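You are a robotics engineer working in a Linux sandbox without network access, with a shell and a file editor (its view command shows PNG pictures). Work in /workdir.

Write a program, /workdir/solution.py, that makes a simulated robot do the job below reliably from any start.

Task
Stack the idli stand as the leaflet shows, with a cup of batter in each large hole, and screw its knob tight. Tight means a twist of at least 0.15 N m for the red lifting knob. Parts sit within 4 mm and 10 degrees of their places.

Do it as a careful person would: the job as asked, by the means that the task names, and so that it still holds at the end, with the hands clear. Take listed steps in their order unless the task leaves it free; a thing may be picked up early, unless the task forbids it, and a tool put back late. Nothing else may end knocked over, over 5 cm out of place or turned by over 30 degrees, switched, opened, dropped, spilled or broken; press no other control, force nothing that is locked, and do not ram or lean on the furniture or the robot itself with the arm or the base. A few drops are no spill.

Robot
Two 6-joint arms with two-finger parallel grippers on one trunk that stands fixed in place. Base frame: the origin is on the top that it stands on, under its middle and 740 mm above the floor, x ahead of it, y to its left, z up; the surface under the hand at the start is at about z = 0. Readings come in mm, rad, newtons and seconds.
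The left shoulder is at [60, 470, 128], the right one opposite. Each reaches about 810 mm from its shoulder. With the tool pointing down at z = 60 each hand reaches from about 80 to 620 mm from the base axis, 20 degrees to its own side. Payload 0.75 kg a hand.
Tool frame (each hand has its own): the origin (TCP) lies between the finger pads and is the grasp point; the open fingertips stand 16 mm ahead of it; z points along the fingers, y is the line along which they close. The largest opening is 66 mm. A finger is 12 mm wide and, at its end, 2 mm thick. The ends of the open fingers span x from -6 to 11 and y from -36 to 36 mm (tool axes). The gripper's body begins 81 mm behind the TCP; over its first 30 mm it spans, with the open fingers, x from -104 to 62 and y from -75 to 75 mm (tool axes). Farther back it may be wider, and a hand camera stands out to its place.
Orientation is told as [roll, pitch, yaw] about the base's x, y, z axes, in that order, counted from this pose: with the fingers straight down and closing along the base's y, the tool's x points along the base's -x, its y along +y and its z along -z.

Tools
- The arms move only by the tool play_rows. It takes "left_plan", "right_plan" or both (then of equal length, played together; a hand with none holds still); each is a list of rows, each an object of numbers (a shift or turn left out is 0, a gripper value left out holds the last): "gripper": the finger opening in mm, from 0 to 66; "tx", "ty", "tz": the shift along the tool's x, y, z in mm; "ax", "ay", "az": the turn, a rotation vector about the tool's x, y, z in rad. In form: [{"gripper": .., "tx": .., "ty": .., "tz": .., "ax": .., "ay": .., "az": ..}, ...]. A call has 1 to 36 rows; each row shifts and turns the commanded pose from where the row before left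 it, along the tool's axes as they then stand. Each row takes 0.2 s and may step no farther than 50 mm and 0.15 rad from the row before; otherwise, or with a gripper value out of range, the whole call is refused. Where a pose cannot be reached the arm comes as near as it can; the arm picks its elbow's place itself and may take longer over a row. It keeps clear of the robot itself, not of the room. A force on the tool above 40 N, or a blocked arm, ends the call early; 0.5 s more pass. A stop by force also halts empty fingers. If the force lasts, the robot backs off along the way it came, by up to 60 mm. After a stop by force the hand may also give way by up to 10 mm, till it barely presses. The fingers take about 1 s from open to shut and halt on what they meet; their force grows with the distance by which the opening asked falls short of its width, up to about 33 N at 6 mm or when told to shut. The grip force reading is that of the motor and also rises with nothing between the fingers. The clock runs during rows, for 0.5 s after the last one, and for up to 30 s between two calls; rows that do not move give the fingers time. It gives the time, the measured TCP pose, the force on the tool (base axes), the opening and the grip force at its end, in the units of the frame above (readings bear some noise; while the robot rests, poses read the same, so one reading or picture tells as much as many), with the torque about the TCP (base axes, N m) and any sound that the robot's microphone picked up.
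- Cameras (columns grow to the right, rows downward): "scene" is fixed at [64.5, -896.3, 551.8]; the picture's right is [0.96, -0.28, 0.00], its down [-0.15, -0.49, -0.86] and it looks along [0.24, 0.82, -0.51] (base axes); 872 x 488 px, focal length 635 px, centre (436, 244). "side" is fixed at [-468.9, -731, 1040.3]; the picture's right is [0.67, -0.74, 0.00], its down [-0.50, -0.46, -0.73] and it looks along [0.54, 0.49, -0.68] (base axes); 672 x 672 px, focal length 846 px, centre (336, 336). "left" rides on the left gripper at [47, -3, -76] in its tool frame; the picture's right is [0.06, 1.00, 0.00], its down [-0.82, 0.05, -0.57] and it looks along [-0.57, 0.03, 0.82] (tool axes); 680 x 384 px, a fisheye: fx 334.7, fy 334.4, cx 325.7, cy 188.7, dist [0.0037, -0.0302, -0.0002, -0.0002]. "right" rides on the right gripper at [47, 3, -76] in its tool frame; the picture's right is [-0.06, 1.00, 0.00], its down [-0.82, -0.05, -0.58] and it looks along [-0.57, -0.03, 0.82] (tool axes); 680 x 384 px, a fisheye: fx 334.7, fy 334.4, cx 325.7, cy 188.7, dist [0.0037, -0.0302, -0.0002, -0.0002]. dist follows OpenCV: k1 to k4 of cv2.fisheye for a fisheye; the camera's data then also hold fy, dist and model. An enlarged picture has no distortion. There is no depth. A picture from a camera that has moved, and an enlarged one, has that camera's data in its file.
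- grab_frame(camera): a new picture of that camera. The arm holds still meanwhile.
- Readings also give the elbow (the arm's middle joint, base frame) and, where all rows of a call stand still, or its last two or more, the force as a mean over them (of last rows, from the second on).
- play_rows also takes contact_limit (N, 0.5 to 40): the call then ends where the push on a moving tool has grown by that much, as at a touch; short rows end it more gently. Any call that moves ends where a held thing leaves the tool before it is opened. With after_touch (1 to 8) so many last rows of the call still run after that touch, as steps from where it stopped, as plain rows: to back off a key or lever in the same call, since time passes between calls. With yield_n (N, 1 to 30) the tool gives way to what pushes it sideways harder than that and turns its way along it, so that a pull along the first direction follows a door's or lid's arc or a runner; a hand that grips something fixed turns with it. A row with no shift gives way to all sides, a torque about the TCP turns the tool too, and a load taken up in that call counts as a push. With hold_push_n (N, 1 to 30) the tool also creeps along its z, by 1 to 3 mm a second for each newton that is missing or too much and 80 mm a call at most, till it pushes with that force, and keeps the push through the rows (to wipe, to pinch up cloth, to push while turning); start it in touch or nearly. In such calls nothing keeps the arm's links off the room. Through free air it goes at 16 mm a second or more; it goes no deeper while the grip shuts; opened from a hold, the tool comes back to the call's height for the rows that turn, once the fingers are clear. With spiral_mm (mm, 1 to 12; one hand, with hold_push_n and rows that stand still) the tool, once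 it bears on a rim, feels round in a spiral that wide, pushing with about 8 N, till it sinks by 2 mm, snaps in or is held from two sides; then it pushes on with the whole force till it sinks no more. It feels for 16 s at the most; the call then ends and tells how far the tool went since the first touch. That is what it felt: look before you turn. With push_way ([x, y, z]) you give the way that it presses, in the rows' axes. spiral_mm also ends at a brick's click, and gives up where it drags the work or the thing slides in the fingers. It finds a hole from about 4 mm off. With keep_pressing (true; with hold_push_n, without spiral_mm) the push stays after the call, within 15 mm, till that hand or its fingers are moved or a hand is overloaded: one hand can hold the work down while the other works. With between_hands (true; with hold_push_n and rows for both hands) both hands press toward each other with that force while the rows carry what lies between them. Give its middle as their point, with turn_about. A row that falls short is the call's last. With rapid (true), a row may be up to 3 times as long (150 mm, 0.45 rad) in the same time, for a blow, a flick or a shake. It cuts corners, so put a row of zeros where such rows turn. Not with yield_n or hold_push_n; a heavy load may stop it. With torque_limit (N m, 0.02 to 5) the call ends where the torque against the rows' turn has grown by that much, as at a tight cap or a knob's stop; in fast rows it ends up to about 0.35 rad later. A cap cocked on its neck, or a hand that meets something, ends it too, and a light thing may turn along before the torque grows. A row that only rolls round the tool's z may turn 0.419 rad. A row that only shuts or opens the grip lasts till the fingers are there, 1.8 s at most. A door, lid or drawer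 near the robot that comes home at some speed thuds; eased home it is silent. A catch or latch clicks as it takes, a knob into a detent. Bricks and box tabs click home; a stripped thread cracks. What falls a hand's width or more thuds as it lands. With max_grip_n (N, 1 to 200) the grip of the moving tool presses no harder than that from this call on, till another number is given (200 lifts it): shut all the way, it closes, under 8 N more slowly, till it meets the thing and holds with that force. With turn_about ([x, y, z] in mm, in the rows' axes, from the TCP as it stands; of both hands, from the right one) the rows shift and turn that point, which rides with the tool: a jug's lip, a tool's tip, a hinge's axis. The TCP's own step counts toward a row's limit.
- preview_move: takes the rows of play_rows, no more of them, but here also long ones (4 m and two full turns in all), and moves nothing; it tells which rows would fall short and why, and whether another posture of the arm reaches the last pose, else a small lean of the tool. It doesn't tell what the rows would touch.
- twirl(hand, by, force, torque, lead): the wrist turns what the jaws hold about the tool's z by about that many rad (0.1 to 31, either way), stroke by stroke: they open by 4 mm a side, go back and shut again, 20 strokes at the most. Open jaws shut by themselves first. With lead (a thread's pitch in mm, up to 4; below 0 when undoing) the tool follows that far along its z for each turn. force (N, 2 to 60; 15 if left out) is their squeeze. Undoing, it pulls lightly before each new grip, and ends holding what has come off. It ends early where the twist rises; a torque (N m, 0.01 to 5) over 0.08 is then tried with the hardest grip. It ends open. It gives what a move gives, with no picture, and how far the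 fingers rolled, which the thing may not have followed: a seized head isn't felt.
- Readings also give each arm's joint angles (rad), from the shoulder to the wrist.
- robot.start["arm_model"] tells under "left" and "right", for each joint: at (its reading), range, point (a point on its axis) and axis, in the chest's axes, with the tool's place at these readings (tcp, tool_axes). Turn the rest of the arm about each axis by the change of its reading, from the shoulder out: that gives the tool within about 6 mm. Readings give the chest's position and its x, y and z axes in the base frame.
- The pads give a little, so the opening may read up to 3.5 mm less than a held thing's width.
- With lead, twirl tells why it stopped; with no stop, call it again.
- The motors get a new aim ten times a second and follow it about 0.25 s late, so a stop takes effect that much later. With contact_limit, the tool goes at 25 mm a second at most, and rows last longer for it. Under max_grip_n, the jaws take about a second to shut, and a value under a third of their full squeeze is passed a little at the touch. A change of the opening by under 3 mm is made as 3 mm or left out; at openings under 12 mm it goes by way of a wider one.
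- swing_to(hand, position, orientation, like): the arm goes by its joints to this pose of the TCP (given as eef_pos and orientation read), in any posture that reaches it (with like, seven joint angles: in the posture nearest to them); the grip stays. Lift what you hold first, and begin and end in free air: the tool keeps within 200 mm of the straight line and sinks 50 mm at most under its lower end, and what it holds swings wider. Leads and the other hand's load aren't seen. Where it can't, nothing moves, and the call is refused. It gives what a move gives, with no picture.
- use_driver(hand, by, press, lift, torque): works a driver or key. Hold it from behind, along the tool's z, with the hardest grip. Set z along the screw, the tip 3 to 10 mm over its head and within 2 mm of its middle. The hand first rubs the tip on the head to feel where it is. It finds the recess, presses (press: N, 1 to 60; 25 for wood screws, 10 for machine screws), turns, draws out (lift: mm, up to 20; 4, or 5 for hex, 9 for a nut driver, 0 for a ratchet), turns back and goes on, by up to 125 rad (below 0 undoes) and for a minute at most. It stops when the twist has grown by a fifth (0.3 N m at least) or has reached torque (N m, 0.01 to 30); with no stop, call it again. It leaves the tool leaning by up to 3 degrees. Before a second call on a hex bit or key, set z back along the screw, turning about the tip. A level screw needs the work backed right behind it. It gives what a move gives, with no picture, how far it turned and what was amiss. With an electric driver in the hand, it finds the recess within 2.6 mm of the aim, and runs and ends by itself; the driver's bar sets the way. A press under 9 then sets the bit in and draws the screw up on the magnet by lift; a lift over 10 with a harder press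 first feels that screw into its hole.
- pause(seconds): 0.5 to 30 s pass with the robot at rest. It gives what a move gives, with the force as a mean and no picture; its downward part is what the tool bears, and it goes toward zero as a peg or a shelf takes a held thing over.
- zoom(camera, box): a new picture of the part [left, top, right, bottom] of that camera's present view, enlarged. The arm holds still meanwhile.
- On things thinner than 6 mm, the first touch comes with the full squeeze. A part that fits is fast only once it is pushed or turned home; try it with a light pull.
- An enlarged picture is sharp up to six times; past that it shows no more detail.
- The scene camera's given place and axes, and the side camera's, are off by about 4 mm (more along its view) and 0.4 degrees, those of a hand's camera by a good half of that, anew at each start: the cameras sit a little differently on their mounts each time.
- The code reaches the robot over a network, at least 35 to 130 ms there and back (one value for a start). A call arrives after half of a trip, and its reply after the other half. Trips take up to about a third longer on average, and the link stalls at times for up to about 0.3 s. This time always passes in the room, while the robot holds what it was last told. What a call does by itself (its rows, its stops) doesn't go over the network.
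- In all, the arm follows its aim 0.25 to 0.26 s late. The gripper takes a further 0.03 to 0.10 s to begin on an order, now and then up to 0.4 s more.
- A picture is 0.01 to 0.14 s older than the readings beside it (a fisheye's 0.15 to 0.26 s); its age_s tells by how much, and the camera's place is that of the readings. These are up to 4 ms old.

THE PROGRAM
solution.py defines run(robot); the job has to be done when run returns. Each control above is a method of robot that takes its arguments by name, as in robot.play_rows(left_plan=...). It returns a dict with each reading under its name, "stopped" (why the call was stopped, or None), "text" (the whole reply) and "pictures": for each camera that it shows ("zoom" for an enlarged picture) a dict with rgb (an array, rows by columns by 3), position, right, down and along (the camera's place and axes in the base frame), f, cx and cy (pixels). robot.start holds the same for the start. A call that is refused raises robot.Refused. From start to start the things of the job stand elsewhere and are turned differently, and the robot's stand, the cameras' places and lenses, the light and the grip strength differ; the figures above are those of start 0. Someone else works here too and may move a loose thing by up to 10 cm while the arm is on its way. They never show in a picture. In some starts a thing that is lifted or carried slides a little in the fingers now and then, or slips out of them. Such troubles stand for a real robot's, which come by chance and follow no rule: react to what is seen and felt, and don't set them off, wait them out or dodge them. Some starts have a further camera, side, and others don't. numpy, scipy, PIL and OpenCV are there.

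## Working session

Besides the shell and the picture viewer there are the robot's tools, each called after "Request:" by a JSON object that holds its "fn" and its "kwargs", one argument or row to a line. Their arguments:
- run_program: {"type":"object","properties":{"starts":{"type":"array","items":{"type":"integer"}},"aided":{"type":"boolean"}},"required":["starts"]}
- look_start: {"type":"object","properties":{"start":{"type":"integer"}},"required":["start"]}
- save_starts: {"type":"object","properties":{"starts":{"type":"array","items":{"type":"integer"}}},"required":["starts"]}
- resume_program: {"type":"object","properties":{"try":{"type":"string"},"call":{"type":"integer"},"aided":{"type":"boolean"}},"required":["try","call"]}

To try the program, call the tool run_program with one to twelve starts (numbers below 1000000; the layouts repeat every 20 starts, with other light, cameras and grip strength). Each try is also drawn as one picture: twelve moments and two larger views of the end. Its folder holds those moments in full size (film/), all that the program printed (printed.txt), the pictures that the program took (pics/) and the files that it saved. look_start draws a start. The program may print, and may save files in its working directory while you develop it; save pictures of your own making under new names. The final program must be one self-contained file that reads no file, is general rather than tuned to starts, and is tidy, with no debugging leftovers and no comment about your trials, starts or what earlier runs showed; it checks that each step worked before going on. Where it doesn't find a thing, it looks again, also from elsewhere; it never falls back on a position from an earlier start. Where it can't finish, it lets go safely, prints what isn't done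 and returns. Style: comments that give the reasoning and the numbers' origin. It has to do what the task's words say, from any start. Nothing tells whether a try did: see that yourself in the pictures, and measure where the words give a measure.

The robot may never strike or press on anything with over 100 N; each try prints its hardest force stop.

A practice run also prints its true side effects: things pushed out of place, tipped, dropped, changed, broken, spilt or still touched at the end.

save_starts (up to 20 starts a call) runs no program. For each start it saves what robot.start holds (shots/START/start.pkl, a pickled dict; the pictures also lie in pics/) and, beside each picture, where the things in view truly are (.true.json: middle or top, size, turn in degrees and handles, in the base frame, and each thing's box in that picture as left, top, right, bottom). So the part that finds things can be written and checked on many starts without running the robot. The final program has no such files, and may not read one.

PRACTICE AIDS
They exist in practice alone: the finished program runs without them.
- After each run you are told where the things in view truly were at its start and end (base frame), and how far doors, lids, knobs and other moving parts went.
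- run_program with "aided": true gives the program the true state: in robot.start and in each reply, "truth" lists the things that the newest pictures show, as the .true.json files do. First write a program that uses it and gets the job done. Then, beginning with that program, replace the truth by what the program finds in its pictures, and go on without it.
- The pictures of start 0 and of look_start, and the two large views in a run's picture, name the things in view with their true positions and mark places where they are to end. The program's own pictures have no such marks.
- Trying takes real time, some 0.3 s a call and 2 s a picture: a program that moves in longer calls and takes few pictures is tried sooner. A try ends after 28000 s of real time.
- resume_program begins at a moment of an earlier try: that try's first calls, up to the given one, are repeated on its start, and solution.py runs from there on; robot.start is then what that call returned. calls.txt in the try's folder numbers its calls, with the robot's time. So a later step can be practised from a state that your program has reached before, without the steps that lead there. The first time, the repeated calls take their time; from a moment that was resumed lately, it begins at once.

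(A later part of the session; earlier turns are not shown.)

```bash
cd /workdir; wc -l dev/{core,parts,scene,survey,job}.py; cat dev/core.py
```

```text
   784 dev/core.py
   241 dev/parts.py
   230 dev/scene.py
   231 dev/survey.py
   579 dev/job.py
  2065 total
"""Stack the idli stand: cups, spacers and plates in the leaflet's order, then washer and knob.

The arms' readings are off by degrees while the post leaves half a millimetre of play, so the
program first calibrates both arms from hand-camera pictures of the parts, and then looks again
from close by before every grip and every fit. Lengths are in mm, angles in rad.
"""
import collections
import contextlib
import copy
import functools
import itertools

import cv2
import numpy as np
from scipy.sparse.csgraph import dijkstra
from scipy.spatial import ConvexHull
from scipy.spatial.transform import Rotation

UP = np.array([0.0, 0.0, 1.0])
DEG = np.pi / 180


class Setback(Exception):
    """Something did not go as planned, but the step can be tried again; the message says what."""


class Cramped(Setback):
    """The hand has no room or reach for any of the poses that would do."""


class Stuck(Exception):
    """The job cannot be finished; the message says why."""


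# ---------------------------------------------------------------- geometry

def rotation(vector):
    return cv2.Rodrigues(np.asarray(vector, float))[0]


def rotation_vector(matrix):
    return Rotation.from_matrix(matrix).as_rotvec()


def pose(point=(0, 0, 0), axes=np.eye(3)):
    result = np.eye(4)
    result[:3, :3], result[:3, 3] = axes, point
    return result


def level_pose(point, yaw=0.0):
    return pose(point, rotation(UP * yaw))


def inverse(frame):
    return pose(-frame[:3, 3] @ frame[:3, :3], frame[:3, :3].T)


def carry(frame, points):
    """Points given in a frame, expressed in that frame's parent."""
    return np.asarray(points, float) @ frame[:3, :3].T + frame[:3, 3]


def shifted(frame, shift):
    return pose(frame[:3, 3] + shift, frame[:3, :3])


def difference(goal, frame):
    """The shift and the rotation vector (parent's axes) that lead from frame to goal."""
    return np.r_[goal[:3, 3] - frame[:3, 3], rotation_vector(goal[:3, :3] @ frame[:3, :3].T)]


def nudged(frame, step):
    return pose(frame[:3, 3] + step[:3], rotation(step[3:]) @ frame[:3, :3])


def yaw_of(frame):
    return np.arctan2(frame[1, 0], frame[0, 0])


def tilt_of(frame):
    return np.arccos(np.clip(frame[2, 2], -1, 1))


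def level_distance(first, second):
    return np.hypot(*(first[:2] - second[:2]))


def wrap(angle, period=2 * np.pi):
    return (angle + period / 2) % period - period / 2


def unit(vectors):
    return vectors / (np.linalg.norm(vectors, axis=-1, keepdims=True) + 1e-12)


FINGERS_DOWN = np.diag([-1.0, 1.0, -1.0])
WRIST = np.array([0.0, 0.0, -200.0])  # where the three wrist axes meet, in the tool frame


def heading(tool):
    """The yaw of a tool, told by its closing line, which stays level whatever the lean."""
    return np.arctan2(-tool[0, 1], tool[1, 1])


def tool_axes(yaw, lean):
    """Fingers down with a level closing line. A negative lean brings the camera over the tips."""
    return rotation(UP * yaw) @ rotation([0, -lean, 0]) @ FINGERS_DOWN


def ring(radius, z, count, centre=(0, 0)):
    """Points on a level circle, each with its direction along the circle (six columns)."""
    angle = (np.arange(count) + 0.3) * 2 * np.pi / count
    cos, sin = np.cos(angle), np.sin(angle)
    return np.c_[centre[0] + radius * cos, centre[1] + radius * sin, z + 0 * cos, -sin, cos, 0 * cos]


def line(start, end, count):
    start, end = np.asarray(start, float), np.asarray(end, float)
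    along = (np.arange(count)[:, None] + 0.5) / count
    return np.c_[start + along * (end - start), np.tile(unit(end - start), (count, 1))]


class Solid:
    """A convex body, to tell what it hides from a camera and how near it comes to things."""

    def __init__(self, corners, planes=None):
        self.corners = np.asarray(corners, float)
        self.planes = planes
        if planes is None:
            self.planes = np.unique(ConvexHull(self.corners).equations.round(5), axis=0)

    @staticmethod
    def box(xs, ys, zs):
        return Solid([(x, y, z) for x in xs for y in ys for z in zs])

    @staticmethod
    def drum(radius, bottom, top):
        # A thin post needs corners all along it, or a hand could pass between its ends unnoticed.
        levels = np.linspace(bottom, top, 2 + int((top - bottom) / (2 * radius)))
        return Solid(np.vstack([ring(radius * 1.02, z, 16)[:, :3] for z in levels]))

    def at(self, frame):
        normals = self.planes[:, :3] @ frame[:3, :3].T
        return Solid(carry(frame, self.corners), np.c_[normals, self.planes[:, 3] - normals @ frame[:3, 3]])

    def distance(self, points):
        """A lower bound of each point's distance; negative inside."""
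        return (points @ self.planes[:, :3].T + self.planes[:, 3]).max(1)

    def hides(self, eye, points, margin):
        outside = self.planes[:, :3] @ eye + self.planes[:, 3] - margin
        rate = (points - eye) @ self.planes[:, :3].T
        meet = -outside / np.where(np.abs(rate) < 1e-9, 1e-9, rate)
        enter = np.where(rate < 0, meet, 0).max(1)
        leave = np.where(rate >= 0, meet, 1).min(1)
        return np.maximum(enter, 0) < np.minimum(leave, 1)


# The hand in its tool frame: the robot's data sheet, and pictures of it for the tapers.
FINGER = np.array([(x, y, 16) for x in (-4, 9) for y in (0, 2)]
                  + [(x, y, -32) for x in (-25, 27) for y in (0, 18)]
                  + [(x, y, -81) for x in (-25, 27) for y in (0, 20)], float)
HAND_BODY = [Solid.box((-32, 32), (-76, 76), (-120, -81)),     # rail
             Solid.box((30, 62), (-14, 14), (-92, -68)),       # camera
             Solid.box((-104, -30), (-23, 23), (-135, -92)),   # bracket
             Solid.box((-35, 35), (-35, 35), (-230, -120))]    # wrist
FINGER_SOLIDS = [Solid(FINGER), Solid(FINGER * [1, -1, 1])]
WIDE_OPEN = 66.0
FINGERTIPS = (0, 0, 16)
STILL = {'tx': 0.0}  # a row that does not move


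def fingers(gap):
    return [solid.at(pose([0, side * gap / 2, 0])) for solid, side in zip(FINGER_SOLIDS, (1, -1))]


# ---------------------------------------------------------------- pictures

def edge_field(image):
    """Each pixel's edge as a vector of length up to 1. Its angle is doubled, so that it does not
    matter which side of the edge is the brighter one."""
    dx, dy = (cv2.Sobel(image, cv2.CV_32F, *order) / 8 for order in ((1, 0), (0, 1)))
    xx, yy, xy = (dx * dx).sum(2), (dy * dy).sum(2), (dx * dy).sum(2)
    return np.dstack([xx - yy, 2 * xy]) / (xx + yy + 30)[..., None]


def edge_code(along):
    """What edge_field holds on sharp edges that run along these directions."""
    doubled = 2 * np.arctan2(along[:, 0], -along[:, 1])
    return np.c_[np.cos(doubled), np.sin(doubled)]


def exposure_gain(rgb):
    """What brings the trays' green to 125, so that one set of colour tests does for dim and bright light."""
    red, green, blue = rgb.reshape(-1, 3).T.astype(float)
    tray = green[(green > 1.15 * red) & (blue > 0.5 * green) & (green > 30)]  # the floor is green, but lacks blue
    return float(np.clip(125 / np.median(tray), 0.6, 2.2)) if len(tray) > 2000 else 1.0


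class Picture:
    """A hand camera's picture, with the joint angles at which it was taken."""

    def __init__(self, data, arm, scale=1.0):
        # A picture's own pose data are not used: they lie a millimetre off the hand's readings.
        self.arm, self.gap, self.angles = arm, arm.gap, arm.angles
        self.focal = np.array([data['f'], data.get('fy', data['f'])])
        self.fisheye = data['dist'] if data.get('model') == 'fisheye' else None
        # Whole pictures count from a pixel's corner, enlarged ones from its middle.
        self.centre = np.array([data['cx'], data['cy']], float) - 0.5 * (self.fisheye is not None)
        self.rgb = data['rgb'].astype(np.float32) * arm.gain
        if scale < 1:
            self.rgb = cv2.resize(self.rgb, None, fx=scale, fy=scale, interpolation=cv2.INTER_AREA)
            self.focal, self.centre = self.focal * scale, (self.centre + 0.5) * scale - 0.5
        self.size = np.array(self.rgb.shape[1::-1])
        # The square root evens out the contrast of edges in dark and in bright parts.
        self.image = cv2.GaussianBlur(np.sqrt(self.rgb * 255), (0, 0), 0.9)

    @property
    def tool(self):
        return self.arm.true_tool(self.angles)

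    @property
    def camera(self):
        return self.tool @ self.arm.true_mount()

    def project(self, points):
        """Pixels of points that are given in the camera's frame."""
        if self.fisheye is None:
            return points[..., :2] / np.maximum(points[..., 2:], 1e-3) * self.focal + self.centre
        off_axis = np.hypot(points[..., 0], points[..., 1]) + 1e-9
        angle = np.arctan2(off_axis, points[..., 2])
        bent = angle * np.polyval([*self.fisheye[::-1], 1], np.minimum(angle, 1.3) ** 2)
        return points[..., :2] * (bent / off_axis)[..., None] * self.focal + self.centre

    def shows(self, points, solids=(), margin=2.0):
        """Which points (camera frame) are in the picture, and behind neither a finger nor a solid."""
        pixels = self.project(points)
        seen = (points[:, 2] > 0.5 * np.linalg.norm(points, axis=1))  # the fisheye is black past 60 degrees
        seen &= ((pixels > 3) & (pixels < self.size - 4)).all(1)
        to_camera = inverse(self.arm.true_mount())
        for finger in fingers(self.gap):
            seen[seen] = ~finger.at(to_camera).hides(np.zeros(3), points[seen], margin)
        if solids:
            to_camera = inverse(self.camera)
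            for solid in solids:
                seen[seen] = ~solid.at(to_camera).hides(np.zeros(3), points[seen], 0.0)
        return seen

    def sample(self, pixels, image=None):
        pixels = pixels.astype(np.float32)
        return cv2.remap(self.image if image is None else image, pixels[..., 0], pixels[..., 1],
                         cv2.INTER_LINEAR, borderMode=cv2.BORDER_REPLICATE)

    def colours(self, points, solids=()):
        """The colours at points (base frame), and which of the points the picture shows."""
        points = carry(inverse(self.camera), points)
        return self.sample(self.project(points)[None], self.rgb)[0].astype(float), self.shows(points, solids)

    def edge_offsets(self, pixels, normals, reach):
        """How far along each normal the likeliest edge lies, and its contrast."""
        step = max(0.5, reach / 16)
        offsets = np.arange(-reach - 2 * step, reach + 2.01 * step, step)
        profile = self.sample(pixels[:, None] + offsets[None, :, None] * normals[:, None])
        slope = np.linalg.norm(profile[:, 2:] - profile[:, :-2], axis=-1) / np.sqrt(2 * step)
        offsets, inner = offsets[1:-1], slope[:, 1:-1]
        peaks = (inner >= slope[:, :-2]) & (inner > slope[:, 2:])
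        merit = peaks * np.minimum(inner, 25) * np.exp(-(offsets[1:-1] / reach) ** 2)
        row, best = np.arange(len(pixels)), merit.argmax(1) + 1
        before, peak, after = (slope[row, best + k] for k in (-1, 0, 1))
        fraction = np.clip(0.5 * (before - after) / np.minimum(before - 2 * peak + after, -1e-6), -1, 1)
        return offsets[best] + fraction * step, peak * (merit.max(1) > 0)

    def fit(self, outline, guess, spread, reach, solids=()):
        """Move an outline from its guessed pose (base frame) onto the picture's edges.

        outline(eye) gives points and directions in the thing's frame; spread is how far the guess
        may be off (shift and turn, base axes); reach is how far edges are sought at first, in mm.
        """
        camera = self.camera
        start = frame = inverse(camera) @ guess
        to_camera = np.kron(np.eye(2), camera[:3, :3].T)
        prior = to_camera @ np.diag(1 / np.square(spread, dtype=float)) @ to_camera.T
        widest = max(3.0, reach * self.focal[0] / np.linalg.norm(frame[:3, 3]))
        for width in [*np.geomspace(widest, 2.5, 6), 2.0]:
            model = outline(inverse(frame)[:3, 3])
            total = len(model)
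            model = model[self.shows(carry(frame, model[:, :3]), solids)]
            if len(model) < 12:
                return None
            points = carry(frame, model[:, :3])
            pixels = self.project(points)
            along = unit(self.project(points + 0.05 * model[:, 3:] @ frame[:3, :3].T) - pixels)
            normals = np.c_[-along[:, 1], along[:, 0]]
            offsets, contrast = self.edge_offsets(pixels, normals, width)
            targets = pixels + offsets[:, None] * normals
            slopes = np.stack([((self.project(points + 0.01 * axis) - pixels) * normals).sum(1) / 0.01
                               for axis in np.eye(3)], 1)
            jacobian = np.c_[slopes, np.cross(points - frame[:3, 3], slopes)]
            for _ in range(4):
                miss = ((targets - self.project(carry(frame, model[:, :3]))) * normals).sum(1)
                # Grain gives slopes of up to about 3; wrong edges are damped by their distance.
                weight = np.clip((contrast - 2) / 8, 0, 1) / (1 + (miss / (0.35 * width)) ** 2) ** 2
                information = jacobian.T @ (jacobian * weight[:, None])
                pull = jacobian.T @ (miss * weight) + prior @ difference(start, frame)
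                frame = nudged(frame, np.linalg.solve(information + prior, pull))
        hits = np.count_nonzero((np.abs(miss) < 1.2) & (contrast > 3))
        return Sighting(self, frame, information, hits / len(model), hits / total)

    def seek(self, outline, guess, within, turns=(0.0,), solids=()):
        """Try all level shifts of up to within mm, and turns, and return the pose that lies best on edges.

        This goes before a fit where many edges run side by side, so that the nearest is often wrong.
        """
        to_camera, field = inverse(self.camera), edge_field(self.image)
        grain = np.linalg.norm(carry(to_camera, guess[:3, 3])) / self.focal[0]  # one pixel
        steps = np.arange(-within, within + grain, grain)
        shifts = np.array([(x, y, 0) for x in steps for y in steps])
        best, merit = guess, 0
        for turn in turns:
            frame = to_camera @ guess @ level_pose((0, 0, 0), turn)
            model = outline(inverse(frame)[:3, 3])
            model = model[self.shows(carry(frame, model[:, :3]), solids)]
            if len(model) < 12:
                continue
            points = carry(frame, model[:, :3])
            along = self.project(points + 0.05 * model[:, 3:] @ frame[:3, :3].T) - self.project(points)
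            pixels = self.project(points + (shifts @ to_camera[:3, :3].T)[:, None])
            merits = (self.sample(pixels, field) * edge_code(along)).sum(2).mean(1)
            if merits.max() > merit:
                best, merit = shifted(guess, shifts[merits.argmax()]) @ level_pose((0, 0, 0), turn), merits.max()
        return best

    def from_above(self, z, centre, half, grain):
< truncated lines 342-505 >
... * scale[:, None]
            step = np.linalg.solve(jacobian.T @ jacobian + 4 * np.eye(6), jacobian.T @ miss)
            angles = angles + step / max(1, np.abs(step).max() / 0.5)
            angles[2] = max(angles[2], self.limits[2, 0])
        return angles

    def strain(self, tool):
        """How far the wrist is from the shoulder, and how far the hand is turned from straight out."""
        wrist = carry(tool, WRIST) - self.shoulder
        return np.linalg.norm(wrist), abs(wrap(heading(tool) - np.arctan2(wrist[1], wrist[0])))

    def is_easy(self, tool):
        """A quick test of reach, with room for corrections: the arm is 606 mm long, the hand turns 175 degrees."""
        stretch, twist = self.strain(tool)
        return 150 < stretch < 595 and twist < 165 * DEG

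    def reach(self, goal, angles=None):
        """The angles that put the true tool at goal, or None if a joint would come near its end."""
        wrist = carry(goal, WRIST) - self.shoulder
        if np.linalg.norm(wrist) > 603:
            return None
        if angles is None:
            side = self.axes[0, 2]
            angles = np.array([side * np.arctan2(wrist[1], wrist[0]), 0, 1.5, 0, 1.4, 0])
            angles[5] = wrap(angles[0] - side * heading(goal))
            angles = self.angles_for(goal, angles)
            angles[5] = wrap(angles[5])
        torques = self.gravity_torques(angles)
        angles = self.angles_for(goal, angles, lambda trial: self.true_chain(trial, torques))
        inside = (angles > self.limits[:, 0] + 0.06).all() and (angles < self.limits[:, 1] - 0.06).all()
        there = np.abs(difference(goal, self.true_chain(angles, torques)[0])).max() < 0.05
        return angles if inside and there else None

    def lag(self, angles, push):
        """How far the command is ahead of joints at these angles."""
        load = np.r_[0, self.gravity_torques(angles), 0]
        return push * (self.PLAY + self.PLAY_PER_LOAD * np.abs(load)) - self.SAG * load + self.bias

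    def call(self, control, **arguments):
        try:
            self.read(control(**arguments))
        except self.robot.Refused as refusal:
            self.aim = None
            raise Setback(f'a move of the {self.name} hand was refused: {refusal}')
        for name in self.reply:
            if 'out of reach' in name:  # the command has stayed where the arm got to
                self.aim = None
                raise Setback(name)

    def anchor(self):
        """Rows count from the commanded pose, which no reading tells: set it, without moving the arm."""
        self.push, self.bias = np.zeros(6), np.zeros(6)
        aim = self.angles + self.lag(self.angles, 0)
        command = self.chain(aim)[0]
        orientation = Rotation.from_matrix(command[:3, :3] @ FINGERS_DOWN).as_euler('xyz')
        self.call(self.robot.swing_to, hand=self.name, position=command[:3, 3].tolist(),
                  orientation=orientation.tolist(), like=np.insert(self.angles, 2, 0).tolist())
        self.aim = aim

    def play(self, rows, **options):
        """Play rows; tells why the robot stopped early, if it did. The command is then no longer known."""
        self.call(self.robot.play_rows, **{self.name + '_plan': rows}, **options)
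        if self.reply['stopped']:
            self.aim = None
        return self.reply['stopped']

    def follow(self, path, touching=False):
        """Play a list of joint angles, the command leading each joint by what it will lag.

        What a move through free air ends short is added to later commands, though not in full:
        the joints stick and jump by chance, too.
        """
        if self.aim is None:
            self.anchor()
        aim, push, before, rows = self.aim, self.push, self.angles, []
        for angles in path:
            # Undoing the play of shoulder or elbow is too coarse a step for errors of a few mrad.
            push = np.clip(push + (angles - before) / [0.0005, 0.002, 0.002, 0.001, 0.001, 0.001], -1, 1)
            command, aim, before = self.chain(aim)[0], angles + self.lag(angles, push), angles
            step = difference(inverse(command) @ self.chain(aim)[0], np.eye(4))
            rows.append(dict(zip(('tx', 'ty', 'tz', 'ax', 'ay', 'az'), step.tolist())))
        stopped = self.play(rows + [STILL] * 2)
        if stopped:
            raise Setback(stopped)
        self.aim, self.push = aim, push
        if touching:
            return
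        if self.miss(self.true_tool(path[-1]))[2] > 8:  # in free air it ends less than 6 mm high
            self.aim = None
            raise Setback(f'something is in the way of the {self.name} hand')
        self.bias = self.bias + 0.7 * np.clip(path[-1] - self.angles, -0.02, 0.02)

    def roll(self, angle, step, **options):
        """Turn the last joint alone, by about step a row; tells whether it got all the way."""
        if self.aim is None:
            self.anchor()
        count = int(np.ceil(abs(angle) / step))
        if self.play([{'az': angle / count}] * count + [STILL] * 2, **options):
            return False
        self.aim = self.aim + np.r_[np.zeros(5), angle]
        return True

    def way(self, start, goal):
        """The poses between two poses, by share of the way.

        The wrist goes round the shoulder and the hand never turns through the gap in its range,
        so the whole way is in reach if its ends are. The turn about the vertical is kept apart
        from the change of lean, which leaves a held thing level.
        """
        def polar(tool):
            x, y, _ = carry(tool, WRIST) - self.shoulder
            bearing = np.arctan2(y, x)
            return np.array([np.hypot(x, y), bearing, tool[2, 3], bearing + wrap(heading(tool) - bearing)])

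        first, change = polar(start), polar(goal) - polar(start)
        rest = rotation_vector(start[:3, :3].T @ rotation(-UP * change[3]) @ goal[:3, :3])

        def at(share):
            radius, bearing, z, _ = first + share * change
            axes = rotation(UP * change[3] * share) @ start[:3, :3] @ rotation(rest * share)
            x, y, _ = self.shoulder + radius * np.array([np.cos(bearing), np.sin(bearing), 0]) - axes @ WRIST
            return pose([x, y, z], axes)
        return at

    def line_to(self, goal, pace=30.0, touching=False):
        """Move the true tool to goal, at most pace mm a row, easing in and out."""
        if self.reach(goal) is None:
            raise Setback(f'the {self.name} hand cannot reach {goal[:3, 3].round()}')
        at = self.way(self.tool, goal)
        steps = np.array([difference(at(share + 0.1), at(share)) for share in np.arange(10) / 10])
        # A row may turn 0.15 rad, of which the joints' play can take up a fifth.
        rows = 10 * max(np.linalg.norm(steps[:, :3], axis=1).max() / pace, np.linalg.norm(steps[:, 3:], axis=1).max() / 0.11)
        count = max(int(np.ceil(rows)), 1)
        # A long soft end keeps the joints from swinging past.
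        ramp = np.ones(min(count, 3) + 1)
        speeds = np.convolve(np.convolve(np.ones(count), ramp), ramp[1:])
        shares = np.cumsum(speeds) / speeds.sum()
        for part in np.array_split(shares, len(shares) // 34 + 1):
            angles, path = self.angles, []
            for share in part:
                angles = self.angles_for(at(share), angles, self.true_chain)
                path.append(angles)
            self.follow(path, touching or part[-1] < shares[-1])

    def miss(self, goal, point=FINGERTIPS):
        """How far a point of the tool frame is from where goal would put it."""
        return carry(self.tool, point) - carry(goal, point)

    def land(self, goal, point=FINGERTIPS, within=1.5, tries=3):
        """Come down to goal through free air, till a point of the tool frame is within so many mm of its place.

        From rest the joints do not take small steps, they jump by 1 to 3 mm. So a miss is mended
        by rising a little and coming down again, with all joints in motion.
        """
        self.line_to(goal, 8)
        for _ in range(tries - 1):
            miss = self.miss(goal, point)
            if np.hypot(*miss[:2]) < within and abs(miss[2]) < 2:
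                break
            self.follow([self.angles_for(shifted(goal, UP * z), self.angles, self.true_chain)
                         for z in (4, 7, 7, 5, 3, 1.2, 0)])

    def grip(self, gap, force=200):
        """Open or shut the fingers, and let them come to rest."""
        for rows in ([{'gripper': float(gap)}, STILL], [STILL] * 2):
            if self.play(rows, max_grip_n=force):
                raise Setback(self.reply['stopped'])

    def look(self):
        return Picture(self.robot.grab_frame(camera=self.name)['pictures'][self.name], self)

    def look_closely(self, point, across):
        """An enlarged picture of about so many mm round a point (base frame), at 6 pixels to the mm."""
        whole = self.whole_picture
        point = carry(inverse(self.tool @ self.true_mount()), point)
        half = np.clip(across / 2 * whole.focal[0] / np.linalg.norm(point), 57, 180)  # 57: six times
        middle = np.clip(whole.project(point), half, whole.size - half)
        box = [int(value) for value in np.r_[middle - half, middle + half]]
        data = self.robot.zoom(camera=self.name, box=box)['pictures']['zoom']
        return Picture(data, self, 6 * np.linalg.norm(point) / data['f'])


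# ---------------------------------------------------------------- calibration

class Mark:
    """A level thing that stands still, as a landmark: x, y, z and yaw of its frame."""

    def __init__(self, point, yaw=0.0, height_spread=0.2):
        self.state = np.r_[point, yaw].astype(float)
        self.height, self.height_spread = point[2], height_spread

    @property
    def point(self):
        return self.state[:3].copy()

    @property
    def frame(self):
        return level_pose(self.state[:3], self.state[3])


class Calibration:
    """Finds the arms' errors and the landmarks' places that best explain all sightings."""

    def __init__(self, arms):
        self.arms, self.records, self.slots, self.covariance = arms, [], {}, None

    @staticmethod
    def record(sighting, mark, whole):
        """A plate's whole pose, or only the line of sight to a small round thing, with its weights."""
        frame = sighting.frame
        if whole:
            quarters = round((mark.state[3] - yaw_of(sighting.in_base)) / (np.pi / 2))
            frame = frame @ level_pose((0, 0, 0), quarters * np.pi / 2)
            # Neighbouring edge points err alike, hence the factor; the floor is what the arm model misses.
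            spread = (6 * np.linalg.inv(sighting.information + 1e-3 * np.eye(6))
                      + np.diag([0.25 ** 2] * 3 + [0.0015 ** 2] * 3))
            weights = np.linalg.inv(np.linalg.cholesky(spread))
        else:
            across = np.linalg.svd(frame[None, :3, 3])[2][1:]
            weights = np.c_[across, np.zeros((2, 3))] / (0.3 + 0.002 * np.linalg.norm(frame[:3, 3]))
        return sighting.arm, sighting.angles, sighting.arm.gravity_torques(sighting.angles), frame, weights, mark

    def add(self, sighting, mark, whole=True):
        self.records.append(self.record(sighting, mark, whole))

    def linearised(self, arm, angles, torques, seen, weights, mark):
        frame, camera, effects = arm.sensitivity(angles, torques, seen)
        weights = weights @ np.kron(np.eye(2), camera[:3, :3].T)
        jacobian = weights @ np.c_[effects, -np.eye(6)[:, [0, 1, 2, 5]]]
        return weights @ difference(mark.frame, frame), jacobian, np.r_[self.slots[arm], self.slots[mark]]

    def surprise(self, sighting, mark):
        """By how many standard deviations a plate is seen away from where it should be."""
        if mark not in self.slots:
            return 0.0
        miss, jacobian, where = self.linearised(*self.record(sighting, mark, True))
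        spread = np.eye(6) + jacobian @ self.covariance[np.ix_(where, where)] @ jacobian.T
        return np.sqrt(miss @ np.linalg.solve(spread, miss) / 6)

    def likeliest_move(self):
        """How much of the misses (a chi-square) one move of one landmark would explain, and its records from before."""
        best = 0, []
        for mark in dict.fromkeys(record[-1] for record in self.records):
            indices = [index for index, record in enumerate(self.records) if record[-1] is mark]
            pull, own, shared = np.zeros(4), 1e-6 * np.eye(4), np.zeros((len(self.covariance), 4))
            for count, index in enumerate(indices[:-1], 1):
                miss, jacobian, where = self.linearised(*self.records[index])
                pull += jacobian[:, -4:].T @ miss
                own += jacobian[:, -4:].T @ jacobian[:, -4:]
                shared[where] += jacobian.T @ jacobian[:, -4:]
                best = max(best, (pull @ np.linalg.solve(own - shared.T @ self.covariance @ shared, pull), indices[:count]))
        return best

    def allow_for_moves(self):
        """A short move passes for an error of the arms at first; it shows once all sightings are in."""
        self.solve(2, discount=False)
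        explained, earlier = self.likeliest_move()
        dbg('move', explained, earlier)
        if explained > 60:
            old_place = copy.deepcopy(self.records[earlier[0]][-1])
            for index in earlier:
                self.records[index] = *self.records[index][:-1], old_place
        self.solve(4)

    def solve(self, rounds=2, discount=True):
        marks = list(dict.fromkeys(record[-1] for record in self.records))
        size = len(Arm.ERROR_SIZES)
        self.slots = {arm: np.arange(size) + size * index for index, arm in enumerate(self.arms)}
        self.slots.update({mark: np.arange(4) + size * len(self.arms) + 4 * index for index, mark in enumerate(marks)})
        stiffness = 1 / np.concatenate([Arm.ERROR_SIZES] * len(self.arms)
                                       + [[300, 300, mark.height_spread, 3] for mark in marks]) ** 2
        for turn in range(rounds):
            normal = np.diag(stiffness)
            pull = stiffness * np.concatenate([-arm.errors for arm in self.arms]
                                              + [[0, 0, mark.height - mark.state[2], 0] for mark in marks])
            for record in self.records:
                miss, jacobian, where = self.linearised(*record)
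                # Only the last round discounts outliers: before it everything may be far off.
                trust = 1 / (1 + np.mean(miss ** 2) / 6) if discount and turn == rounds - 1 else 1
                normal[np.ix_(where, where)] += trust * jacobian.T @ jacobian
                pull[where] += trust * jacobian.T @ miss
            self.covariance = np.linalg.inv(normal)
            step = self.covariance @ pull
            for arm in self.arms:
                arm.errors = arm.errors + step[self.slots[arm]]
            for mark in marks:
                mark.state = mark.state + step[self.slots[mark]]
```

```bash
cd /workdir; cat dev/survey.py
```

```text
# ---------------------------------------------------------------- finding the parts

def doubt(group):
    """Orders groups of sightings: many close matches come first."""
    return -sum(seen.match ** 4 for seen in group)


class Survey:
    """Looks over the table with the hand cameras, calibrates the arms and lists the parts."""

    def __init__(self, scene):
        self.scene, self.arms = scene, scene.arms
        self.calibration = Calibration(self.arms)
        self.plate_marks, self.pictures = [], []
        self.misses = []  # parts that were not there at a close look, or that the hand could not get at

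    def look_at(self, arm, point, distance, turns=(0, 40, -40), leans=(-18, 0, 15, 30)):
        tool = self.scene.viewpoint(arm, np.asarray(point, float), distance, turns, leans)
        if tool is None:
            return None
        self.scene.travel(arm, tool)
        return arm.look()

    def look_round(self, arm, point, distance):
        """Pictures of one place from up to three sides."""
        for turn in (0, 70, -70):
            picture = self.look_at(arm, point, distance, (turn, turn + 20, turn - 20), (-10, 5, -25, 20))
            if picture:
                yield picture

    def scan(self, arm, turn=0):
        """Pictures of all that the arm reaches on the table, each place in at least two."""
        inward = -np.sign(arm.shoulder[1])
        for column, bearing in enumerate((0, 27, 54)):
            for radius in (190, 300, 410, 520)[::(-1) ** column]:
                point = arm.shoulder * [1, 1, 0] + rotation(UP * inward * bearing * DEG) @ [radius, 0, 0]
                picture = self.look_at(arm, point, 310, (turn, 0))
                if picture:
                    yield picture

    def calibrate_on_plates(self, picture):
        camera = picture.camera
        for seen in PLATE.find(picture, 14, camera[:3, 3] + 120 * camera[:3, 2], 260):
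            if seen.match < 0.8:  # true plates match better; the leaflet's drawings reach 0.73
                continue
            frame = seen.in_base
            # Two plates are at least 176 mm apart, and none is moved by more than 100.
            mark = min((mark for mark in self.plate_marks if level_distance(mark.point, frame[:3, 3]) < 135),
                       key=lambda mark: level_distance(mark.point, frame[:3, 3]), default=None)
            if mark is None or self.calibration.surprise(seen, mark) > 3:  # new, or it was moved
                self.plate_marks = [other for other in self.plate_marks if other is not mark]
                mark = Mark([*frame[:2, 3], 14], yaw_of(frame), 10)
                self.plate_marks.append(mark)
            self.calibration.add(seen, mark)
            self.calibration.solve(3)

    def sightings(self, kind, picture):
        """The parts of this kind in a picture, except what belongs to the leaflet, the robot or the stand."""
        scene = self.scene
        return [seen for seen in kind.find(picture, kind.rest, picture.camera[:3, 3], 260)
                if all(solid.distance(seen.at_height(kind.rest)[None])[0] > 0 for solid in [scene.leaflet, *ROBOT_BODY])
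                and level_distance(seen.at_height(kind.rest), scene.stand.tip[:3, 3]) > PLATE.radius]

    @staticmethod
    def agreed(kind, sightings):
        """Groups of sightings that put a part on the same spot, the surest first."""
        groups = []
        for seen in sorted(sightings, key=lambda seen: -seen.match):
            point = seen.at_height(kind.rest)
            group = next((group for group in groups if level_distance(group[0].at_height(kind.rest), point) < 9), None)
            groups.append([seen]) if group is None else group.append(seen)
        return sorted((group for group in groups if len(group) > 1), key=doubt)

    def first(self):
        scene, calibration = self.scene, self.calibration
        for arm in self.arms:
            self.calibrate_on_plates(arm.whole_picture)
        for arm in self.arms:
            scene.park(arm)
        for turn in (0, 50, -50):
            for arm in self.arms:
                for picture in self.scan(arm, turn):
                    self.calibrate_on_plates(picture)
                    self.pictures.append(picture)
                scene.park(arm)
            if len(self.plate_marks) >= 3:
                break
        else:
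            raise Stuck('the base and its two plates were not all found')
        calibration.allow_for_moves()
        # The base's sheet stands on feet, 17 mm higher than the plates lie.
        self.plate_marks.sort(key=lambda mark: -mark.point[2])
        for mark, height in zip(self.plate_marks, (STAND_SHEET, PLATE.rest, PLATE.rest)):
            mark.height, mark.height_spread = height, 0.2
        calibration.solve(4)
        base = self.plate_marks[0]
        scene.stand = Stand(base.frame)
        scene.fence_off_leaflet(max(mark.point[0] for mark in self.plate_marks) + PLATE.radius, base.point[1])
        marks = [(PLATE, mark) for mark in self.plate_marks[1:3]]
        for kind, count in ((CUP, 12), (SPACER, 3), (WASHER, 1), (KNOB, 1)):
            groups = self.agreed(kind, [seen for picture in self.pictures for seen in self.sightings(kind, picture)])
            dbg('groups', kind.name, [(len(g), *g[0].at_height(kind.rest)[:2].round().astype(int).tolist()) for g in groups])
            for group in groups[:count]:
                marks.append((kind, Mark(group[0].at_height(kind.rest), height_spread=0.3)))
                for seen in group:
                    calibration.add(seen, marks[-1][1], whole=False)
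        calibration.solve(4)
        scene.stand = Stand(base.frame)
        scene.loose = [Part(kind, mark.frame) for kind, mark in marks]
        scene.laid_out = [Part(kind, mark.frame) for kind, mark in marks if kind is not WASHER]  # not on its pedestal
        scene.unknown = []

    def is_doubtful(self, part):
        return sum(miss.kind is part.kind and level_distance(part.point, miss.point) < 5 for miss in self.misses) > 1

    def search(self, arm, kind, near=None):
        """Look for a part that is not on the list, upright or fallen: round a place, then all over the table.

        Tells whether one was found. A doubtful find counts only if there is no other.
        """
        scene, unlisted = self.scene, []
        sightings = {shape: [] for shape in (kind, kind.fallen) if shape}
        nearby = [] if near is None else self.look_round(arm, [*near[:2], kind.rest], 290)
        for picture in itertools.chain(nearby, self.scan(arm, 0), self.scan(arm, 50)):
            for shape in sightings:
                sightings[shape] += self.sightings(shape, picture)
            groups = [(shape, group) for shape in sightings for group in self.agreed(shape, sightings[shape])]
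            found = [Part(shape, self.resting_pose(shape, group))
                     for shape, group in sorted(groups, key=lambda entry: doubt(entry[1]))]
            unlisted = [part for part in found if all(level_distance(part.point, other.point) > kind.radius
                                                      for other in scene.loose if other.kind in sightings)]
            fresh = [part for part in unlisted if not self.is_doubtful(part)]
            if fresh:
                unlisted = fresh
                break
        dbg('search', kind.name, near, [(part.kind.name, part.point.round(1).tolist(), round(yaw_of(part.frame) / DEG)) for part in unlisted])
        scene.loose += unlisted[:1]
        return bool(unlisted)

    @staticmethod
    def resting_pose(kind, group):
        """Where a group's lines of sight meet best."""
        def scatter(z):
            return np.std([seen.at_height(z) for seen in group], axis=0).sum()

        z = min(kind.rests, key=lambda z: scatter(z) + 0.5 * (z != kind.rest))
        return level_pose(np.mean([seen.at_height(z) for seen in group], axis=0), yaw_of(group[0].in_base))

    def sight_stand(self, picture, newcomers=()):
        """Correct the stand's place by a picture from close by; tells whether it shows the stand there.

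        A part in hand hides too much to tell a turn or a tilt from a shift; then only the shift is
        sought. newcomers are parts that were just put on.
        """
        stand = self.scene.stand
        load = [solid.at(picture.tool) for solid in self.scene.load(picture.arm)]
        guess, turns, turn, tilt = stand.plate, [0], 0.0005, 0.0005
        if not load:
            guess, turns, turn = stand.tipped([*stand.parts, *newcomers]), np.arange(-7, 8) * DEG, 0.03
            tilt = 0.015 if stand.has_play else 0.002
        solids = load + stand.solids([TIERS]) + [solid for part in newcomers for solid in part.solids(guess)]
        guess = picture.seek(stand.outline, guess, 4, turns, solids)
        seen = picture.fit(stand.outline, guess, [2, 2, 0.3, tilt, tilt, turn], 2, solids)
        dbg('stand', seen and (round(seen.match, 2), round(seen.cover, 2), (difference(seen.in_base, stand.plate) * [1, 1, 1, 57, 57, 57])[[0, 1, 3, 4, 5]].round(1)), round(stand.turn_to_post(yaw_of(stand.plate)) / DEG, 1))
        if seen is None or seen.match < 0.5:
            return False
        stand.set_plate(pose(seen.at_height(stand.plate[2, 3]), seen.in_base[:3, :3]))
        return True

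    def sight_post(self, picture):
        """The same by the post's top, enlarged from that picture; plates have play, so this is surer."""
        stand = self.scene.stand
        picture = picture.arm.look_closely(stand.tip[:3, 3], 30)
        solids = [solid for part in stand.parts if part.kind is WASHER for solid in part.solids(stand.plate)]
        guess = picture.seek(post_outline, stand.tip, 4, np.arange(-8, 9, 2) * DEG, solids)
        seen = picture.fit(post_outline, guess, [2, 2, 0.05, 0.001, 0.001, 0.05], 0.4, solids)
        dbg('post', seen and (round(seen.match, 2), round(seen.cover, 2), difference(seen.in_base, stand.tip)[[0, 1, 5]].round(3)))
        if seen is None or seen.match < 0.55:
            return False
        stand.set_tip(level_pose(seen.at_height(stand.tip[2, 3]), yaw_of(seen.in_base)))
        return True

    def find_stand(self, arm):
        """Find the stand from above, even if it was moved by 10 cm."""
        stand = self.scene.stand
        for picture in self.look_round(arm, stand.plate[:3, 3], 260):
            if self.sight_stand(picture):
                return
            known = stand.plate
            yaws = yaw_of(known) + np.arange(-42, 43, 6) * DEG  # the holes repeat every 90 degrees
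            for guess in picture.matches(stand.outline(UP * 260), known[2, 3], known[:3, 3], 130, 2.0, yaws, 0.1)[:3]:
                stand.set_plate(guess)
                if self.sight_stand(picture):
                    return
            stand.set_plate(known)
        raise Setback('the stand is not to be seen')

    def circle_stand(self, arm, mark):
        """Calibrate on the stand from close by, in postures like those of the work."""
        for turn, lean, distance in ((0, 15, 210), (60, -10, 200), (100, -29, 190), (145, -25, 230),
                                     (30, 0, 250), (-50, -10, 200), (-100, -29, 190), (-145, -25, 230)):
            picture = self.look_at(arm, mark.point, distance, (turn, turn + 15, turn - 15), (lean, lean + 12))
            seen = picture and picture.fit(PLATE.outline, mark.frame, PLATE.spread, 5, self.scene.stand.solids([TIERS]))
            dbg('circle', seen and (round(seen.match, 2), round(seen.cover, 2), round(self.calibration.surprise(seen, mark), 1)))
            if seen and seen.match > 0.8 and seen.cover > 0.35 and self.calibration.surprise(seen, mark) < 8:
                self.calibration.add(seen, mark)
                self.calibration.solve()
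                self.scene.stand = Stand(level_pose([*mark.point[:2], STAND_SHEET], mark.state[3]))

    def free_spot(self):
        """Where both arms can work on the stand, and its feet stay off the green trays and the parts."""
        scene = self.scene
        points = np.array([(x, y, 5.0) for x in range(90, 340, 6) for y in range(-200, 201, 3)])
        votes = np.zeros(len(points))
        for picture in self.pictures:
            colours, shown = picture.colours(points, scene.things())
            votes += shown * np.where(is_green(colours), 1, -1)
        trays = points[votes > 0]

        def merit(spot):
            room = min(np.linalg.norm(trays[:, :2] - spot[:2], axis=1).min(initial=999),
                       *(level_distance(part.point, spot) - part.kind.radius for part in scene.loose))
            # The feet stand out to 84 mm. A vertical hand reaches 532 mm from its shoulder at the knob's
            # height. Nearer than x = 220 the trunk begins to crowd the hands.
            beyond = max(max(level_distance(arm.shoulder, spot) for arm in self.arms) - 518, 0)
            return min(room, 91) - beyond - 0.05 * level_distance(spot, np.array([220, 5]))

        spot = max((np.array([x, y, STAND_SHEET]) for x in range(180, 241, 5) for y in range(-60, 61, 2)), key=merit)
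        dbg('spot', spot, merit(spot), np.linalg.norm(trays[:, :2] - spot[:2], axis=1).min(initial=999))
        return spot
```

```bash
cd /workdir; sed -n 340,506p dev/core.py
```

```text
        valid = self.shows(sparse.reshape(-1, 3)).reshape(sparse.shape[:2]).repeat(3, 0).repeat(3, 1)
        return self.sample(self.project(points)), valid[:len(steps), :len(steps)], places

    def matches(self, outline, z, centre, half, grain, yaws=(0.0,), least=0.25):
        """Level poses at which edges run as the outline's do, the best first."""
        size = np.abs(outline[:, :2]).max() + 2 * grain
        image, valid, places = self.from_above(z, centre, half + size, grain)
        field = cv2.GaussianBlur(edge_field(image) * valid[..., None], (0, 0), 1.0)
        middle = int(size / grain)
        scores = []
        for yaw in yaws:
            turn = rotation(UP * yaw)
            cells = np.round(outline[:, :3] @ turn.T / grain).astype(int) + middle
            template = np.zeros((2 * middle + 1, 2 * middle + 1, 2), np.float32)
            np.add.at(template, (cells[:, 1], cells[:, 0]), edge_code(outline[:, 3:] @ turn.T))
            scores.append(cv2.matchTemplate(field, template, cv2.TM_CCORR) / len(outline))
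        best, which = np.max(scores, 0), np.argmax(scores, 0)
        peaks = (best >= cv2.dilate(best, np.ones((middle | 1,) * 2, np.uint8))) & (best > least)
        cells = sorted(zip(*np.nonzero(peaks)), key=lambda cell: -best[cell])
        return [level_pose(places[row + middle, column + middle], yaws[which[row, column]])
                for row, column in cells]


def camera_pose(data):
    axes = Rotation.from_matrix(np.array([data['right'], data['down'], data['along']]).T).as_matrix()
    return pose(data['position'], axes)


class Sighting:
    """A thing's pose in a camera's frame. match is the share of the outline in view that lay on
    edges, cover the share of the whole outline."""

    def __init__(self, picture, frame, information, match, cover):
        self.arm, self.angles = picture.arm, picture.angles
        self.frame, self.information, self.match, self.cover = frame, information, match, cover

    @property
    def in_tool(self):
        return self.arm.true_mount() @ self.frame

    @property
    def in_base(self):
        return self.arm.true_tool(self.angles) @ self.in_tool

    def at_height(self, z):
        """Where the line of sight to the thing's origin meets the given height."""
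        eye = (self.arm.true_tool(self.angles) @ self.arm.true_mount())[:3, 3]
        sight = self.in_base[:3, 3] - eye
        return eye + sight * (z - eye[2]) / sight[2]


# ---------------------------------------------------------------- arms

class Arm:
    """One arm: its true geometry (as far as calibrated) and its moves."""

    # Sizes to expect of the errors: six joint zeros, the mount's shift and tilt, the camera's shift
    # and tilt, four joints' give under gravity (rad per N m) and three link lengths.
    ERROR_SIZES = np.r_[0.02, 0.02, 0.02, 0.06, 0.06, 0.06, [6.0] * 3, [0.01] * 3, [2.0] * 3, [0.004] * 3,
                        0.002, 0.003, 0.015, 0.015, [0.7] * 3]
    # A joint hangs below its command under its load, and friction, which grows with the load, keeps it
    # behind. In rad, and rad per N m; fitted to the commands and readings of slow moves.
    SAG = np.array([0, 0.003, 0.003, 0.012, 0.012, 0])
    PLAY = np.array([0.0045, 0.0005, 0.0015, 0.0018, 0.0018, 0.005])
    PLAY_PER_LOAD = np.array([0, 0.0017, 0.002, 0, 0, 0])

    def __init__(self, robot, name):
        self.robot, self.name = robot, name
        model, joints = robot.start['arm_model'][name], [0, 1, 3, 4, 5, 6]  # the third joint is a dummy
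        chest = np.array(robot.start['chest position'])
        self.zero = np.array(model['at'])[joints]
        self.limits = np.array(model['range'])[joints]
        self.limits[4, 0] = 0.15  # through a straight wrist, the joints on both sides of it would flip
        self.pivots = np.array(model['point'])[joints] + chest
        self.axes = unit(np.array(model['axis'])[joints])
        self.home = pose(model['tcp'] + chest, Rotation.from_matrix(np.array(model['tool_axes']).T).as_matrix())
        self.shoulder = self.pivots[1]
        self.errors = np.zeros(len(self.ERROR_SIZES))
        self.aim = None  # the joint angles of the commanded pose, while that is known
        self.push = np.zeros(6)  # how hard each joint leans on its friction, from -1 to 1
        self.bias = np.zeros(6)  # what the joints lately lagged beyond the model
        self.read(robot.start)
        self.mount = inverse(self.read_pose) @ camera_pose(robot.start['pictures'][name])
        self.gain = exposure_gain(robot.start['pictures'][name]['rgb'])
        self.whole_picture = Picture(robot.start['pictures'][name], self)

    def read(self, reply):
        name = self.name
        self.reply = reply
        axes = Rotation.from_euler('xyz', reply[name + '_orientation']).as_matrix() @ FINGERS_DOWN
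        self.read_pose = pose(reply[name + '_eef_pos'], axes)
        # The pose is read ten times finer than the joint angles, so these are worked out from it.
        self.angles = self.angles_for(self.read_pose, np.array(reply[name + '_joint angles'])[[0, 1, 3, 4, 5, 6]])
        self.gap = reply[name + '_finger_gap']

    def chain(self, angles, frame=np.eye(4), stretch=(0, 0, 0)):
        """The tool's pose, the joints' axes and points on them, and the three long links' directions."""
        axes, pivots, links = [], [], []
        for joint in range(6):
            axis, pivot = self.axes[joint], self.pivots[joint]
            axes.append(frame[:3, :3] @ axis)
            pivots.append(carry(frame, pivot))
            turn = rotation(axis * (angles[joint] - self.zero[joint]))
            frame = frame @ pose(pivot - turn @ pivot, turn)
            if joint in (1, 2, 4):
                links.append(frame[:3, :3] @ unit(self.pivots[joint + 1] - pivot))
                frame = shifted(frame, links[-1] * stretch[len(links) - 1])
        return frame @ self.home, np.array(axes), np.array(pivots), np.array(links)

    def gravity_torques(self, angles):
        """Rough torques (N m) on the four joints that carry weight: masses at elbow, wrist and hand."""
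        tool, axes, pivots, _ = self.chain(angles)
        masses = ((2, pivots[2], 0.6), (3, pivots[4], 0.5), (6, carry(tool, [-10, 0, -110]), 0.6))
        return np.array([sum(-0.00981 * mass * np.cross(point - pivots[joint], UP) @ axes[joint]
                             for beyond, point, mass in masses if beyond > joint) for joint in range(1, 5)])

    def true_chain(self, angles, torques=None):
        errors = self.errors
        torques = self.gravity_torques(angles) if torques is None else torques
        turn = rotation(errors[9:12])
        base = pose(errors[6:9] + self.shoulder - turn @ self.shoulder, turn)
        return self.chain(angles + errors[:6] + np.r_[0, errors[18:22] * torques, 0], base, errors[22:])

    def true_tool(self, angles):
        return self.true_chain(angles)[0]

    def true_mount(self):
        return self.mount @ pose(self.errors[12:15], rotation(self.errors[15:18]))

    @property
    def tool(self):
        return self.true_tool(self.angles)

    def sensitivity(self, angles, torques, seen):
        """The base-frame pose of something seen by the camera, and how each error moves it."""
        tool, axes, pivots, links = self.true_chain(angles, torques)
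        camera = tool @ self.true_mount()
        frame = camera @ seen

        def turns(about, through):
            return np.c_[np.cross(about, frame[:3, 3] - through), about]

        def shifts(along):
            return np.c_[along, np.zeros((3, 3))]

        joints, camera_axes = turns(axes, pivots), camera[:3, :3].T
        return frame, camera, np.vstack([joints, shifts(np.eye(3)), turns(np.eye(3), self.shoulder),
                                         shifts(camera_axes), turns(camera_axes, camera[:3, 3]),
                                         joints[1:5] * torques[:, None], shifts(links)]).T

    def angles_for(self, goal, angles, chain=None):
        """Newton's method from the given angles; by the readings' geometry unless a chain is given."""
        scale = np.r_[1, 1, 1, 200, 200, 200]
        for _ in range(25):
            tool, axes, pivots, _ = (chain or self.chain)(angles)
            miss = difference(goal, tool) * scale
            if np.abs(miss).max() < 0.01:
                break
            jacobian = np.c_[np.cross(axes, tool[:3, 3] - pivots), axes].T * scale[:, None]
            step = np.linalg.solve(jacobian.T @ jacobian + 4 * np.eye(6), jacobian.T @ miss)
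            angles = angles + step / max(1, np.abs(step).max() / 0.5)
            angles[2] = max(angles[2], self.limits[2, 0])
        return angles

    def strain(self, tool):
        """How far the wrist is from the shoulder, and how far the hand is turned from straight out."""
        wrist = carry(tool, WRIST) - self.shoulder
```

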